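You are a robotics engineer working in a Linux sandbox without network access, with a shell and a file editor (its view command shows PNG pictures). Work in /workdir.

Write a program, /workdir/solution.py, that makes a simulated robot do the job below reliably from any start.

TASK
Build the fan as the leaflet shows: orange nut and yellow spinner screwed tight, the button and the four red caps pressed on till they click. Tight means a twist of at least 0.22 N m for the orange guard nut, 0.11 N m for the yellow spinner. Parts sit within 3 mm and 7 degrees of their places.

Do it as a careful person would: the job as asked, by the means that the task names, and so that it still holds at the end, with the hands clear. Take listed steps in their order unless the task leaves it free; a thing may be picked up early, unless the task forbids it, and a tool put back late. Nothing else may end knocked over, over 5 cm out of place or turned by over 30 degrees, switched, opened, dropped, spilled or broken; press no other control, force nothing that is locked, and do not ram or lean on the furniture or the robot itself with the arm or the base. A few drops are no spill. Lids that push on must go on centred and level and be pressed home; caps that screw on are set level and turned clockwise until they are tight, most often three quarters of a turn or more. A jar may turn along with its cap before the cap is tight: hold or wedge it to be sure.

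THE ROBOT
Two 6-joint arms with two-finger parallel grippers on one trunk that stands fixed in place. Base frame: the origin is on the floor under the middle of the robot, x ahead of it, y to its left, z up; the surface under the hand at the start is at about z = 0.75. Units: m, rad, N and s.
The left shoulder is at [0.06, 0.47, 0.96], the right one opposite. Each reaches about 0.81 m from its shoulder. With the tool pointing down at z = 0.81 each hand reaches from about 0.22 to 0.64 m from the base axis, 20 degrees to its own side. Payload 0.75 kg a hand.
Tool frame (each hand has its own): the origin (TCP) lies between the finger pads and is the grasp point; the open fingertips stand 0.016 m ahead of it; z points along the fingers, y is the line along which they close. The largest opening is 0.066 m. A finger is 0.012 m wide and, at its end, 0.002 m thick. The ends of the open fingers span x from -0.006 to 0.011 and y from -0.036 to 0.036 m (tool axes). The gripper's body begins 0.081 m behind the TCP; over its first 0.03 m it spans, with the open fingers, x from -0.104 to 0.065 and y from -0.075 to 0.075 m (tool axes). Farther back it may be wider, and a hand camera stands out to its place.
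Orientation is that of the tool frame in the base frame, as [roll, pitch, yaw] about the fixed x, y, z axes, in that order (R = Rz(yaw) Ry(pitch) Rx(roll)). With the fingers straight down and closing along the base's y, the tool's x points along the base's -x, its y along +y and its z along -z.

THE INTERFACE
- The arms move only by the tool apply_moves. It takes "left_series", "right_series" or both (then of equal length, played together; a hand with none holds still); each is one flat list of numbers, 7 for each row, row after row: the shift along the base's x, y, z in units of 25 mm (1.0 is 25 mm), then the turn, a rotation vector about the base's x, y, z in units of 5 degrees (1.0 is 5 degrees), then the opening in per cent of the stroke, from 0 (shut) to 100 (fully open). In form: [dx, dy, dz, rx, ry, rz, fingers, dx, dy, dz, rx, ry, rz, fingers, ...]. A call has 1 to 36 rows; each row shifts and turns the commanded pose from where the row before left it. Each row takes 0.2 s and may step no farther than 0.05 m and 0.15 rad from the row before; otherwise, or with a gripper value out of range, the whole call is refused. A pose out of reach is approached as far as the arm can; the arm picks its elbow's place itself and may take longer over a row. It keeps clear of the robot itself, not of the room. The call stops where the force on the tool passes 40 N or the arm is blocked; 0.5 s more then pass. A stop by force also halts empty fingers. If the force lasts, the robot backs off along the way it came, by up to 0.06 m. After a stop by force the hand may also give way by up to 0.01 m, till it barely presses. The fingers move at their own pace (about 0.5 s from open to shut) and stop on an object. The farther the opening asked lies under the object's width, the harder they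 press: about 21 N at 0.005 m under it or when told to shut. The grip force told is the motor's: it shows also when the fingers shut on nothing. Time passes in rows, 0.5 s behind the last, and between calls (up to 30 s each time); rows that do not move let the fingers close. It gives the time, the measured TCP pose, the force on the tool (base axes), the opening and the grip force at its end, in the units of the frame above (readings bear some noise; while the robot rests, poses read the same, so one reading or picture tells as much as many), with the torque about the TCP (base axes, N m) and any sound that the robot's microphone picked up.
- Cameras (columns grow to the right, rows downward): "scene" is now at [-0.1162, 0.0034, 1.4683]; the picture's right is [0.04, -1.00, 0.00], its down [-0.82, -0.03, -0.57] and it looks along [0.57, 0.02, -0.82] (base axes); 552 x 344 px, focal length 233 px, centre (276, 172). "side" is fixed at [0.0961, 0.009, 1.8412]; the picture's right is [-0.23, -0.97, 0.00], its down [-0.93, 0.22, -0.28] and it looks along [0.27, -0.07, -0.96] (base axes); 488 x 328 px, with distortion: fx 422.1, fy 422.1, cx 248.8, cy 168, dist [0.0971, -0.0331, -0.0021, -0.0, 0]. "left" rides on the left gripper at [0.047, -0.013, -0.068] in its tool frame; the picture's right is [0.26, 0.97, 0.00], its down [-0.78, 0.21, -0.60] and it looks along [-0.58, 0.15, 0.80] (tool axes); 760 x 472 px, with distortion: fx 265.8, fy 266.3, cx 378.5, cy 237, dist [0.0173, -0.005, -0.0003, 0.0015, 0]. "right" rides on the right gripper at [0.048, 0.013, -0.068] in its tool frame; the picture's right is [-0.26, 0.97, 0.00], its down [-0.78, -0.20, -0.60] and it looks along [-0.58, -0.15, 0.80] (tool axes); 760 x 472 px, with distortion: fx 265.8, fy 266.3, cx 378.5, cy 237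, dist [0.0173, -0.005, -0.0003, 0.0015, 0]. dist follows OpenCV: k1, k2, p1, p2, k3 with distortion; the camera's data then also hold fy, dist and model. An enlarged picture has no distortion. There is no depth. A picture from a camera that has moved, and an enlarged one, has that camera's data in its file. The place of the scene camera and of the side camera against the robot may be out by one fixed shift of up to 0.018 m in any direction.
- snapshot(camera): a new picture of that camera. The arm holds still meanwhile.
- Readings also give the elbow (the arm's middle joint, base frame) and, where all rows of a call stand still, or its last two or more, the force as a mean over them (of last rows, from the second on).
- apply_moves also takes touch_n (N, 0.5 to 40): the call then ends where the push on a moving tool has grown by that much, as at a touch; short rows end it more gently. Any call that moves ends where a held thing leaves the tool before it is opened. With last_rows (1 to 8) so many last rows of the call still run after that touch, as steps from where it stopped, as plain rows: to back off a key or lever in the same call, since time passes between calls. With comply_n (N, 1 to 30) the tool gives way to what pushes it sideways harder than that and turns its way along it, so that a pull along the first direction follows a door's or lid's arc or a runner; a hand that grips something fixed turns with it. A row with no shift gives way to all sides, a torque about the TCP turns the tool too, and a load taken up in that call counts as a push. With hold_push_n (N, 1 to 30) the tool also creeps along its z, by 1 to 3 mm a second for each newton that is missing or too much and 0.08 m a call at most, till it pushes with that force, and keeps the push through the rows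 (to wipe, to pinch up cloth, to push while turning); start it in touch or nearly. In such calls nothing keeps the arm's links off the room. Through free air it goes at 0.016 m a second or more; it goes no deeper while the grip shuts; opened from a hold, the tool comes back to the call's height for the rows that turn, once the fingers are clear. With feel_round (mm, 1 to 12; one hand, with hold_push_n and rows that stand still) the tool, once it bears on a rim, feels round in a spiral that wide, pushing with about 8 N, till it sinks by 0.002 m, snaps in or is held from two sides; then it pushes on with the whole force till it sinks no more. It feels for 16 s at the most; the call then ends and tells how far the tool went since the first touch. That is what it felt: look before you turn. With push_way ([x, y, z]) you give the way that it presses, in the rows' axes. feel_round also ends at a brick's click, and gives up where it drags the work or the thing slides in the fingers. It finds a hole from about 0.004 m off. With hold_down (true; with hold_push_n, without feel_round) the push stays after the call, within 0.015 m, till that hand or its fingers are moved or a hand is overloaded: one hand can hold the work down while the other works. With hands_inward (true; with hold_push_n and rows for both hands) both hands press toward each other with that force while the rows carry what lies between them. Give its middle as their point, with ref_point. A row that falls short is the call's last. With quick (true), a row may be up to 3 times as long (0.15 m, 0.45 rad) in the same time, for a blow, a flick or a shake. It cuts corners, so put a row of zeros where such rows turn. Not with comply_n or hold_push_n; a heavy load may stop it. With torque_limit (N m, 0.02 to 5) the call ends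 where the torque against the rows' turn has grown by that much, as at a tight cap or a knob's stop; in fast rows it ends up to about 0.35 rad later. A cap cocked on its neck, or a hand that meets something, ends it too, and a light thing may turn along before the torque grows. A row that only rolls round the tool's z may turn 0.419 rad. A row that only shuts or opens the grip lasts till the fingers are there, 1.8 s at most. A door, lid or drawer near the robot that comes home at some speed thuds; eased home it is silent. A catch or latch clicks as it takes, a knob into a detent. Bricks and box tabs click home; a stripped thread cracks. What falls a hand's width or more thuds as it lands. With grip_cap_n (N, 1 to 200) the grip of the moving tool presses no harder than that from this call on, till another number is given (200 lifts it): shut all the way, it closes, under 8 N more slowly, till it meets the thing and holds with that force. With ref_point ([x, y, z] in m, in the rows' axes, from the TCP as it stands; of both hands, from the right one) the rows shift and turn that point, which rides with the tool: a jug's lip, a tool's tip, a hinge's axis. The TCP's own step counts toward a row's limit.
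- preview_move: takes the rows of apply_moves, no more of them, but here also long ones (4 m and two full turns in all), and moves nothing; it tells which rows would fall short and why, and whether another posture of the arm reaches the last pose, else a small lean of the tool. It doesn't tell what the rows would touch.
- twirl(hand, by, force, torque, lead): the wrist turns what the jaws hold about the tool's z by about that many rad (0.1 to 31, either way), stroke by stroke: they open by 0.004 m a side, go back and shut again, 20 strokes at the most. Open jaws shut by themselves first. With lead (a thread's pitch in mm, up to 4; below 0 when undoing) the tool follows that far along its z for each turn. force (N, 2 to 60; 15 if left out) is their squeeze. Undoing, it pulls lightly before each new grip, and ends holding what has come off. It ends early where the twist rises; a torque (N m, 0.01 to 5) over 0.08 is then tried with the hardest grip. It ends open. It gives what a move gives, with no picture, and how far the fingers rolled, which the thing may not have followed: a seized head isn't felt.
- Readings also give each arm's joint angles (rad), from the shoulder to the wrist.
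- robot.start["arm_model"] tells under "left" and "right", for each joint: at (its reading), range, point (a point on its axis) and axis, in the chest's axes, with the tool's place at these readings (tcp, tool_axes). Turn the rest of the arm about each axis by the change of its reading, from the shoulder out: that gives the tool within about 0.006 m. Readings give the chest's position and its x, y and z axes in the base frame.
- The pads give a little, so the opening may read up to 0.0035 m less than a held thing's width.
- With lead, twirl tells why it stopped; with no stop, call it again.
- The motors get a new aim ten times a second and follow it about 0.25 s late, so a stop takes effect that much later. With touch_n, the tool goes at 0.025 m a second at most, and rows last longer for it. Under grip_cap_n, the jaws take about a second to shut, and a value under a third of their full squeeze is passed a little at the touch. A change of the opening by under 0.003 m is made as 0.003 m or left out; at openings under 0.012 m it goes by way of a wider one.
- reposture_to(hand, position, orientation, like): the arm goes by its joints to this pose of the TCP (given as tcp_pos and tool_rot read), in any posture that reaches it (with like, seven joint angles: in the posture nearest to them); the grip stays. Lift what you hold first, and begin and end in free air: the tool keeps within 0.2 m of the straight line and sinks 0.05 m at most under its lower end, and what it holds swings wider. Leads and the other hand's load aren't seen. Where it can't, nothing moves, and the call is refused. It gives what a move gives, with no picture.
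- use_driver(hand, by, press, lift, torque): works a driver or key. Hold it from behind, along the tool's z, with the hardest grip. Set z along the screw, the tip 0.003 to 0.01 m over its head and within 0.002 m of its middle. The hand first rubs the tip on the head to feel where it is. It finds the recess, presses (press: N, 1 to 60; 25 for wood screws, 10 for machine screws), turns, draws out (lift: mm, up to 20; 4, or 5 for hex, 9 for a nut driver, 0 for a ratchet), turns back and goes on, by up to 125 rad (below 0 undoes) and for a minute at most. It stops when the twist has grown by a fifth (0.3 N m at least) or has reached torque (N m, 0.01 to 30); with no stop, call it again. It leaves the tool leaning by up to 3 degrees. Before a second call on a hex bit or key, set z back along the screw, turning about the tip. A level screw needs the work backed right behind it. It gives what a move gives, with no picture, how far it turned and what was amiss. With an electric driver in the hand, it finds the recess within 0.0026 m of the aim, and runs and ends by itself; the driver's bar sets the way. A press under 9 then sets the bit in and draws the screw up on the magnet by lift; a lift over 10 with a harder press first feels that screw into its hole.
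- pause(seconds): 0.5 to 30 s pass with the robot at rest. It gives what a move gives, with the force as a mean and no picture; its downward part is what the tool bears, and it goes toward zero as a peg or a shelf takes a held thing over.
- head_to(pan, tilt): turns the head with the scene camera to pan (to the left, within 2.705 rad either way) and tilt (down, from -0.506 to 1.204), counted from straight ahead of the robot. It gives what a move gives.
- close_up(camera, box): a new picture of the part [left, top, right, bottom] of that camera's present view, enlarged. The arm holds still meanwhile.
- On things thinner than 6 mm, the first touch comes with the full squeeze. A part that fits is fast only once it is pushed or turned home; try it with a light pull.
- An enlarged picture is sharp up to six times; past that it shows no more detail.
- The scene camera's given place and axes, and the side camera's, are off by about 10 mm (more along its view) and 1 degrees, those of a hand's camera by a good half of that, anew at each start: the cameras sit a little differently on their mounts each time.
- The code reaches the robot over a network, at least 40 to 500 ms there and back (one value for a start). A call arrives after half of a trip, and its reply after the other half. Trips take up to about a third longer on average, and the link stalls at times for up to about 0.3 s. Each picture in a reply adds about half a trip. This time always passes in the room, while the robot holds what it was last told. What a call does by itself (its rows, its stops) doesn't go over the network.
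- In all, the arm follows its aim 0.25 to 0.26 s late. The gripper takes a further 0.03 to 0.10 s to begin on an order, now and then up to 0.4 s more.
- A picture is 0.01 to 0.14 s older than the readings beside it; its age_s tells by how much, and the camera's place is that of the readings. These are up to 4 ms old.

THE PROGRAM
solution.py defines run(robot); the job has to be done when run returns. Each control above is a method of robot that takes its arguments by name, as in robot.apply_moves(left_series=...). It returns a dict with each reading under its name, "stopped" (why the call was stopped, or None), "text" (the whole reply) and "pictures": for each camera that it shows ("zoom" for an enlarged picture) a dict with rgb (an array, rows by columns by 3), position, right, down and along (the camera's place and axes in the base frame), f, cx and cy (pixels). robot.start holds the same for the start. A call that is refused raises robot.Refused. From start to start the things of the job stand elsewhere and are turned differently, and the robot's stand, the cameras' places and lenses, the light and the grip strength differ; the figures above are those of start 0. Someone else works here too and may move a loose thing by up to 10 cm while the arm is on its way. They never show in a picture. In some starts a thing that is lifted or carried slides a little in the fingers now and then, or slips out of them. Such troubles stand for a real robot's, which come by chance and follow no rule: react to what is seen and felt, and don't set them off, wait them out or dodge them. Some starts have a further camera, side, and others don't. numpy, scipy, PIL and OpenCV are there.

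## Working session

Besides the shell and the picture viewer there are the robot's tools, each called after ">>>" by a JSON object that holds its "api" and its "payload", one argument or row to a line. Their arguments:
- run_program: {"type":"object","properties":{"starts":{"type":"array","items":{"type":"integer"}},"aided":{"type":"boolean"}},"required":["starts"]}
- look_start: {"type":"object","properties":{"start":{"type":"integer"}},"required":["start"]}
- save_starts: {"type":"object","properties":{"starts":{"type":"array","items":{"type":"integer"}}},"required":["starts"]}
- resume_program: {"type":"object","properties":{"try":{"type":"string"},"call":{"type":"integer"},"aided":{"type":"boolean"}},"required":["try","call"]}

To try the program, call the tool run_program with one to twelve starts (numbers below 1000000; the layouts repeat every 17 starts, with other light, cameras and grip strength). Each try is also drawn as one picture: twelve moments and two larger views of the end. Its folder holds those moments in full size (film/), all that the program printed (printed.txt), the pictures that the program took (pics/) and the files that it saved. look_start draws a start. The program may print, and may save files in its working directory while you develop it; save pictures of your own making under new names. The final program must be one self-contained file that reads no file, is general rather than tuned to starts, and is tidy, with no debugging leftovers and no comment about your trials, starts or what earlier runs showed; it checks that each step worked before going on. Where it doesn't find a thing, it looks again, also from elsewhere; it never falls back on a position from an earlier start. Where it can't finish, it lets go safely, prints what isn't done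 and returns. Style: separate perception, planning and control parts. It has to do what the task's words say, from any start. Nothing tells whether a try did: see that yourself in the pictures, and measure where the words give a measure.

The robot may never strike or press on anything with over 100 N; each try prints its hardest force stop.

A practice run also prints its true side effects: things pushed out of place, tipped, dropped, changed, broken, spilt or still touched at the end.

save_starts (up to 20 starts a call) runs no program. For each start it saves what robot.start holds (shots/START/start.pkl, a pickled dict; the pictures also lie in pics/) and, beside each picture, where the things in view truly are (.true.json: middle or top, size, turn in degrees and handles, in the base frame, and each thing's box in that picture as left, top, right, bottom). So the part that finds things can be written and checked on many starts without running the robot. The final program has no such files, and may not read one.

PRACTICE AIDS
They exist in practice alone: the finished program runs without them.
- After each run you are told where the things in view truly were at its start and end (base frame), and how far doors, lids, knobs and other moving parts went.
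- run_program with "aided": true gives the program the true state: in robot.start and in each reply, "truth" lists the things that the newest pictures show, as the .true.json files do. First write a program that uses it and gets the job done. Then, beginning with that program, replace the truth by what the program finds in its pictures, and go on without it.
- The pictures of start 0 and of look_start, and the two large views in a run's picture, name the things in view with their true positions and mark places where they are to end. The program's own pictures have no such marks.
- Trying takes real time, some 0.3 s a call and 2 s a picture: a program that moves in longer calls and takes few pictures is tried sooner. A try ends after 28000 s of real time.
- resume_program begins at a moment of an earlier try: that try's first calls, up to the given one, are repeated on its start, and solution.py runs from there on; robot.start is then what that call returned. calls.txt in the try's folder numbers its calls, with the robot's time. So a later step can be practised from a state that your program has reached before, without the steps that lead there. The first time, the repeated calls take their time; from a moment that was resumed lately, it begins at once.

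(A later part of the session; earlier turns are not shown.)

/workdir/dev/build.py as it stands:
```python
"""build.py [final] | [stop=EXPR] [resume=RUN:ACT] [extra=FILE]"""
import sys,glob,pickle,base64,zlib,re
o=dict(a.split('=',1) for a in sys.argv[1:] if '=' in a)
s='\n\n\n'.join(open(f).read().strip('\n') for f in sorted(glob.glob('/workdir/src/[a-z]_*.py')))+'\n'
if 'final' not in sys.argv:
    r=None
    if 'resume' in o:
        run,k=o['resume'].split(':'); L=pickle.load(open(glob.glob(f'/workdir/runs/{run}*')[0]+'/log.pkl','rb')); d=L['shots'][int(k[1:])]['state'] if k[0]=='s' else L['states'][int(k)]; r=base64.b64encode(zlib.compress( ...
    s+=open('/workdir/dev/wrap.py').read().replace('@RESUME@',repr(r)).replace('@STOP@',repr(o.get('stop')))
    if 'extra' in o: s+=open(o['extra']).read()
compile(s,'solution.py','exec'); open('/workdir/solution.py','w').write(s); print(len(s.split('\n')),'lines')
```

```bash
cd /workdir && python dev/tr.py 083_start124 520 556 2 2>&1 | cut -c1-230 | head -70; sed -n 1,60p dev/tr.py
```

```text
520 sight_seat propeller
520 watch_load
521 shot 74 left 1
521  0.76/187 propeller [450.7 -96.4 943.7] tilt 2.1 yaw -114.7 err [3.1 -3.7 -1.3] tilt 2 moved [-0.7 0.3 -3.7 1.5 2.4 -1.7]
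521  0.77/190 propeller [450.7 -96.4 943.7] tilt 2.1 yaw -114.8 err [3.1 -3.7 -1.3] tilt 2 moved [-0.7 0.3 -3.7 1.5 2.4 -1.7]
521  0.76/189 propeller [450.7 -96.4 943.7] tilt 2.1 yaw -114.7 err [3.1 -3.7 -1.3] tilt 2 moved [-0.7 0.3 2.3 1.5 2.4 -1.7]
521  0.76/188 propeller [450.7 -96.4 943.7] tilt 2.1 yaw -114.7 err [3.1 -3.7 -1.3] tilt 2 moved [-0.7 0.3 8.3 1.5 2.4 -1.7]
521 -> held [22.1 0.1 35.8] [-37.4 -0.4 -43.4] o 30.0
521 ->
521  0.77/48 rear guard [456 -102.1 852.1] tilt 0.1 yaw 155.7 err [3 -4.1 0.5] tilt 1 yaw -112.0 moved [-0.3 0.7 0.1 -0.1 0 -1.2]
522 insert propeller [0 0 0]
528 creep left -0.2 miss [-0.2 -0.9 0.2] turn [0.7 -0.5 -0.4] F [8.6 -14 0]
528 sight_seat propeller
528 watch_load
529 shot 75 left 1
529  0.77/189 propeller [456 -101.1 924.9] tilt 1.0 yaw -118.8 err [3.1 -3.9 -1.1] tilt 1 moved [0 0 0 0 0.1 0]
529  0.77/191 propeller [456 -101.1 924.9] tilt 1.0 yaw -118.8 err [3.1 -3.9 -1.1] tilt 1 moved [0 0 0 0 0.1 0]
529  0.77/191 propeller [456 -101.1 924.9] tilt 1.0 yaw -118.8 err [3.1 -3.9 -1.1] tilt 1 moved [0 0 6 0 0.1 0]
529  0.24/58 propeller [456.6 -101.7 924] tilt 1.7 yaw -120.0 err [3.7 -4.3 -2.1] tilt 1 moved [0.7 -0.6 11 -0.9 -0.1 -1.1]
529 -> held [22.1 0.1 35.9] [-37.5 -0.3 -43.3] o 30.0
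529 ->
529  0.90/66 rear guard [456.9 -101.8 850.8] tilt 0.9 yaw 157.7 err [3.4 -3.9 -0.8] tilt 1 yaw -112.0 moved [0.8 0.3 -1.2 0.1 -0.9 2]
535 creep left -0.6 miss [2.1 -2.8 0.6] turn [0.1 -0.3 0.1] F [-2.3 4.7 -4.9]
536 push 4.0 3.0 {} moved [-2.3 2.9 -4.7 -2.2 -1.6 -0] F [9.6 -12.3 4.1] []
537 REPLY 2 (left hand): it sank and bears again, or is held from two sides; None
537 push 4.0 0.4 {'feel_round': 4.0} moved [-1.4 0.9 -7.1 -0.3 -0.2 -0.2] F [-4.6 8.8 -1.8] ['[-0.0011, 0.0009, -0.0067]']
538 -> False
541 insert propeller [0 0 0]
550 creep left -0.7 miss [-0.7 0.8 0.7] turn [0.1 0.1 0.1] F [7.4 -10.6 1.4]
550 sight_seat propeller
550 watch_load
551 shot 76 left 1
551  0.83/231 propeller [462.1 -107.3 924.9] tilt 16.1 yaw -118.4 err [3.1 -3.8 -0.7] tilt 16 moved [5 -4.7 1.9 -10.5 -11.4 -0.6]
551  0.82/225 propeller [462.1 -107.3 924.8] tilt 16.1 yaw -118.4 err [3.1 -3.8 -0.7] tilt 16 moved [5.1 -4.7 1.8 -10.5 -11.3 -0.6]
551  0.84/232 propeller [462.1 -107.3 924.9] tilt 16.1 yaw -118.4 err [3.1 -3.8 -0.7] tilt 16 moved [5 -4.7 7.9 -10.5 -11.4 -0.6]
551  0.82/225 propeller [462.1 -107.3 924.8] tilt 16.1 yaw -118.4 err [3.1 -3.8 -0.7] tilt 16 moved [5.1 -4.7 13.8 -10.5 -11.3 -0.6]
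551 -> held [15.7 -0.2 39] [-24.6 0.3 -51.8] o 30.0
551 ->
551  0.93/83 rear guard [456.9 -101.2 850.8] tilt 0.9 yaw 157.6 err [3.5 -4.2 -0.8] tilt 1 yaw -112.0 moved [0 0.7 -1.2 0.1 -0.9 -0.1]
553 PRINT Setback: the left arm stopped: out of reach.
553 recover
556 === act 16 cpu 106 wall 1060
556 put_back
556 set_down [590 75 757] [-1.5 -5.5 37.6]
"""tr.py RUN a b [level]: level 0 = acts only, 1 = skills, 2 = all"""
import sys,re,glob
run=sorted(glob.glob(f'/workdir/runs/{sys.argv[1]}*'))[0]; a,b=int(sys.argv[2]),int(sys.argv[3]); lv=int(sys.argv[4]) if len(sys.argv)>4 else 1
n=0
for l in open(run+'/trace.txt'):
    m=re.match(r' *(\d+) (.*)',l)
    if m: n=int(m[1]); t=m[2].strip()
    else:
        t=l.strip()
        if lv<2 and 'tilt' in t or t.startswith('board'): continue
    if not a<=n<=b: continue
    t=re.sub(r' +',' ',t).replace('[ ','[').replace(' ]',']').replace('. ',' ').replace('.]',']').replace('-0 ','0 ')
    if lv<2 and re.match(r'(shot|-> True|watch_load|sight_seat|grasp|take|next_transfer|let_go|try_viewpoint|REPLY.*sank and bears.*None|\.hole)',t): continue
    if lv<1 and not re.match(r'(===|PRINT|-> (left|right|no plan)|REFUSED|end|Trace|\w*Error)',t): continue
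    if lv<2:
        t=re.sub(r' moved \[[^\]]*\]$','',t); t=re.sub(r' F \[[^\]]* ([^ \]]+)\]',r' Fz \1',t); t=t.replace('(right hand): ','').replace('(left hand): ','')
    print(n,t[:190])
```

```bash
cd /workdir && cat src/k_arm.py
```

```text
# ======================================================================================
# Control: the arms
# ======================================================================================

READING_NOISE = np.repeat([0.07 * MM, 1.2e-3], 3)
JOINT_NOISE = 0.5e-3
ROW_UNITS = np.repeat([25 * MM, 5 * DEG], 3)
ROW_TIME, MOST_ROWS = 0.2, 36


class Setback(Exception):
    """Something did not go as planned; the caller may look again and retry."""


class Link:
    """Passes calls to the robot, keeps its newest readings and counts the clicks that it hears."""

    def __init__(self, robot):
        self.robot, self.readings, self.clicks = robot, robot.start, 0

    def call(self, name, **arguments):
        try:
            reply = getattr(self.robot, name)(**arguments)
        except self.robot.Refused as refusal:
            raise Setback(f"{name} was refused: {refusal}") from None
        if "left_tcp_pos" in reply:
            self.readings = reply
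        self.clicks += any(sound in str(reply.get("heard")) for sound in ("snap", "click"))
        return reply


class Arm:
    """Moves one hand. Poses given to it and by it are true ones: the readings with their errors taken out."""

    def __init__(self, link, side):
        self.link, self.side = link, side
        self.chain = Chain(link.readings, side)
        self.lens = Lens(inverse(self.read_tool()) @ View(link.readings["pictures"][side]).told, self.chain)
        self.fingers = self.opening
        self.lose_aim()

    def reading(self, name):
        return self.link.readings[f"{self.side}_{name}"]

    def read_tool(self):
        return pose(self.reading("tcp_pos"), Rotation.from_euler("xyz", self.reading("tool_rot")).as_matrix())

    def read_angles(self):
        """The joint readings, made finer by the tool's readings."""
        coarse = self.chain.signs * np.array(self.reading("joint angles"))[Chain.MOVING]
        slope = self.chain.jacobian(coarse) / READING_NOISE[:, None]
        miss = difference(self.read_tool(), self.chain.forward(coarse)) / READING_NOISE
        return coarse + np.linalg.solve(slope.T @ slope + np.eye(6) / JOINT_NOISE ** 2, slope.T @ miss)

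    @property
    def angles(self):
        return self.read_angles() + self.chain.errors

    @property
    def tool(self):
        return self.chain.forward(self.angles)

    @property
    def opening(self):
        return self.reading("opening")

    @property
    def twist(self):
        """The torque against a clockwise turn of the hand, with the wrist's friction in it."""
        return -float(self.read_tool()[:3, 2] @ self.reading("torque"))

    def resistance(self, way):
        """The force against a move along a way, with the joints' friction in it."""
        return -float(way @ self.reading("ft_force"))

    @property
    def drift(self):
        """How far the hand will stray outwards on its way down, until the elbow has overcome its friction."""
        torque = -self.chain.jacobian(self.angles, -self.chain.hand * UP)[:3, 2] @ self.reading("ft_force")
        return np.clip(1.5 - 1.4 * torque, 0, 3.5) * MM * level(self.angles[0])

    def lose_aim(self):
        """Falls back on an estimate of the aimed pose, which the robot has set by itself."""
        self.lead = np.zeros(6)         # how far each joint's aim is ahead to overcome friction
        self.sag = self.chain.sag(self.angles)
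        self.aim, self.aim_known = self.chain.forward(self.read_angles() + self.sag), False

    def learn_aim(self):
        """Sets the aimed pose outright, so that it is known exactly."""
        if not self.aim_known:
            with contextlib.suppress(Setback):
                self.link.call("reposture_to", hand=self.side, position=self.aim[:3, 3].tolist(),
                               orientation=Rotation.from_matrix(self.aim[:3, :3]).as_euler("xyz").tolist(),
                               like=list(self.reading("joint angles")))
                self.aim_known = True

    def play(self, steps, **options):
        percent = float(np.clip(100 * self.fingers / FULL_OPENING, 0, 100))
        series = [float(x) for step in steps for x in (*(step / ROW_UNITS), percent)]
        return self.link.call("apply_moves", **{self.side + "_series": series}, **options)

    def send(self, steps, **options):
        """Plays steps of the aimed pose, one to a row."""
        reply = self.play(steps, **options)
        for step in steps:
            self.aim = nudged(self.aim, step)
        stopped = reply["stopped"] or ("out of reach" if "out of reach" in reply["text"] and np.any(steps) else None)
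        if stopped:
            self.chain.failed.append(self.chain.forward(self.chain.solve(self.aim) + self.chain.errors - self.sag))
            self.lose_aim()
            raise Setback(f"the {self.side} arm stopped: {stopped}")

    def push(self, force, seconds=1.6, **options):
        """Goes down until the hand bears on something with a force. It aims against its lean, as the wrist gives."""
        way = unit(-UP - self.tool[:3, 2] * [0.5, 0.5, 0])
        self.play([np.zeros(6)] * round(seconds / ROW_TIME), hold_push_n=force, push_way=way.tolist(), **options)
        self.lose_aim()

    def feel_in(self, force, radius=4 * MM):
        """Goes down onto a rim, feels round for the way in and then pushes on with a force."""
        self.push(force, 2 * ROW_TIME, feel_round=radius / MM)

    def shift_aim(self, step):
        count = int(np.ceil(max(length(step[:3]) / 0.01, length(step[3:]) / 0.05, 1e-3)))
        self.send([step / count] * count)

    def take_up(self, change, angles):
        slack = self.chain.slack(angles)
        self.lead = np.clip(self.lead + change, -slack, slack)

    def follow(self, path):
        """Runs through joint angles, one set to a row, leading each joint by its friction."""
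        for first in range(0, len(path), MOST_ROWS):
            previous, aims = self.angles, [self.chain.solve(self.aim)]
            self.sag = aims[0] - self.read_angles() - self.lead
            for angles in map(self.chain.confined, path[first:first + MOST_ROWS]):
                self.take_up(4 * (angles - previous), angles)
                self.sag = self.sag + self.chain.sag(angles) - self.chain.sag(previous)
                aims.append(angles - self.chain.errors + self.sag + self.lead)
                previous = angles
            poses = [self.chain.forward(aim) for aim in aims]
            self.send([difference(b, a) for a, b in zip(poses, poses[1:])])

    def move(self, target, speed=0.5):
        self.follow(line(self.chain, self.angles, target, speed))

    def roll_steps(self, angle):
        count = int(np.ceil(abs(angle) / 0.4))
        return [np.r_[0, 0, 0, self.aim[:3, 2] * angle / count]] * count

    def roll(self, angle):
        """Turns the last joint alone."""
        self.send(self.roll_steps(angle))

    def spin(self, angle, torque):
        """Rolls until the twist has grown by a torque. Tells whether the whole angle was made."""
        if self.play(self.roll_steps(angle), torque_limit=torque)["stopped"]:
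            self.lose_aim()
            return False
        self.aim = self.aim @ pose(rotation=rot_z(angle))
        return True

    def nudge(self, step):
        """Shifts the aimed pose by a small step, whatever the hand has reached."""
        before = self.angles
        asked = self.chain.solve(nudged(self.tool, step)) - before
        self.shift_aim(step)
        self.take_up(asked - (self.angles - before), before)

    def miss(self, target, point=np.zeros(3)):
        """How far a point that rides with the tool is from where a target pose would have it."""
        return apply(target, point) - apply(self.tool, point)

    def creep(self, target, point=np.zeros(3), way=-UP, press=10 * MM, onward=False):
        """Steps along a way to a pose, keeping a point that rides with the tool on its line.

        It ends early where the hand bears on something and has fallen behind its aim by press. Gives the distance
        that is left. Turns are kept small, since they move the point unless all joints follow. If the hand is to go
        onward from there, its drift is allowed for.
        """
        behind, trims = 0.0, 0
        while True:
            tool, miss = self.tool, self.miss(target, point) - onward * self.drift
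            here, left = apply(tool, point), miss @ way
            aside, there = miss - left * way, left < 0.8 * MM
            if there and (length(aside) < 1.2 * MM or trims == 3):
                return left
            if behind > np.interp(self.resistance(way), [5.9, 6, 12, 14], [2 * press, press, press, 2 * MM]):
                return left
            forward = 0.0 if there else np.clip(0.6 * left, 1.2 * MM, 4 * MM)
            turn = difference(target, tool)[3:]
            turn = np.clip(turn / 2, -0.35 * DEG, 0.35 * DEG) * (np.abs(turn) > np.array([0.7, 0.7, 0.15]) * DEG)
            turn[:2] *= left > 4 * MM
            self.nudge(np.r_[forward * way + 0.6 * aside - np.cross(turn, here - tool[:3, 3]), turn])
            behind, trims = max(0.0, behind + forward - (apply(self.tool, point) - here) @ way), trims + there

    def approach(self, target, point=np.zeros(3), way=-UP):
        """Comes to a pose along a way, the last part of it in small steps. Gives the distance that is left."""
        for distance in (36 * MM, 12 * MM):
            if self.miss(target, point) @ way > distance + 6 * MM:
                self.move(shifted(target, -distance * way))
        return self.creep(target, point, way)

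    def shuffle(self, axes, reach=6 * MM):
        """Works the aim to and fro along two level axes, so that a part that rests on an edge drops into place."""
        beats = [1, 1, -1, -1, -1, -1, 1, 1]
        self.send([np.r_[axes[:3, k] * beat * reach / 2, 0, 0, 0] for k in (0, 1, 0) for beat in beats])

    def ease(self):
        """Takes the push and the lead off the joints, so that the hand rests where it is."""
        if self.aim_known:
            self.lead = np.zeros(6)
            self.shift_aim(difference(self.chain.forward(self.read_angles() + self.sag), self.aim))
        else:
            self.lose_aim()
            self.learn_aim()

    def open_to(self, opening):
        self.fingers = opening
        self.send([np.zeros(6)] * 2)

    def shut(self):
        self.open_to(0.0)

    def holds(self, kind):
        return -5 * MM < self.opening - GRIPS[kind].width < 3 * MM and self.opening > 1 * MM
```

```bash
cd /workdir && python dev/build.py 'stop=D.setbacks>=10 or len(D.states)>60'
```

```text
3189 lines
```

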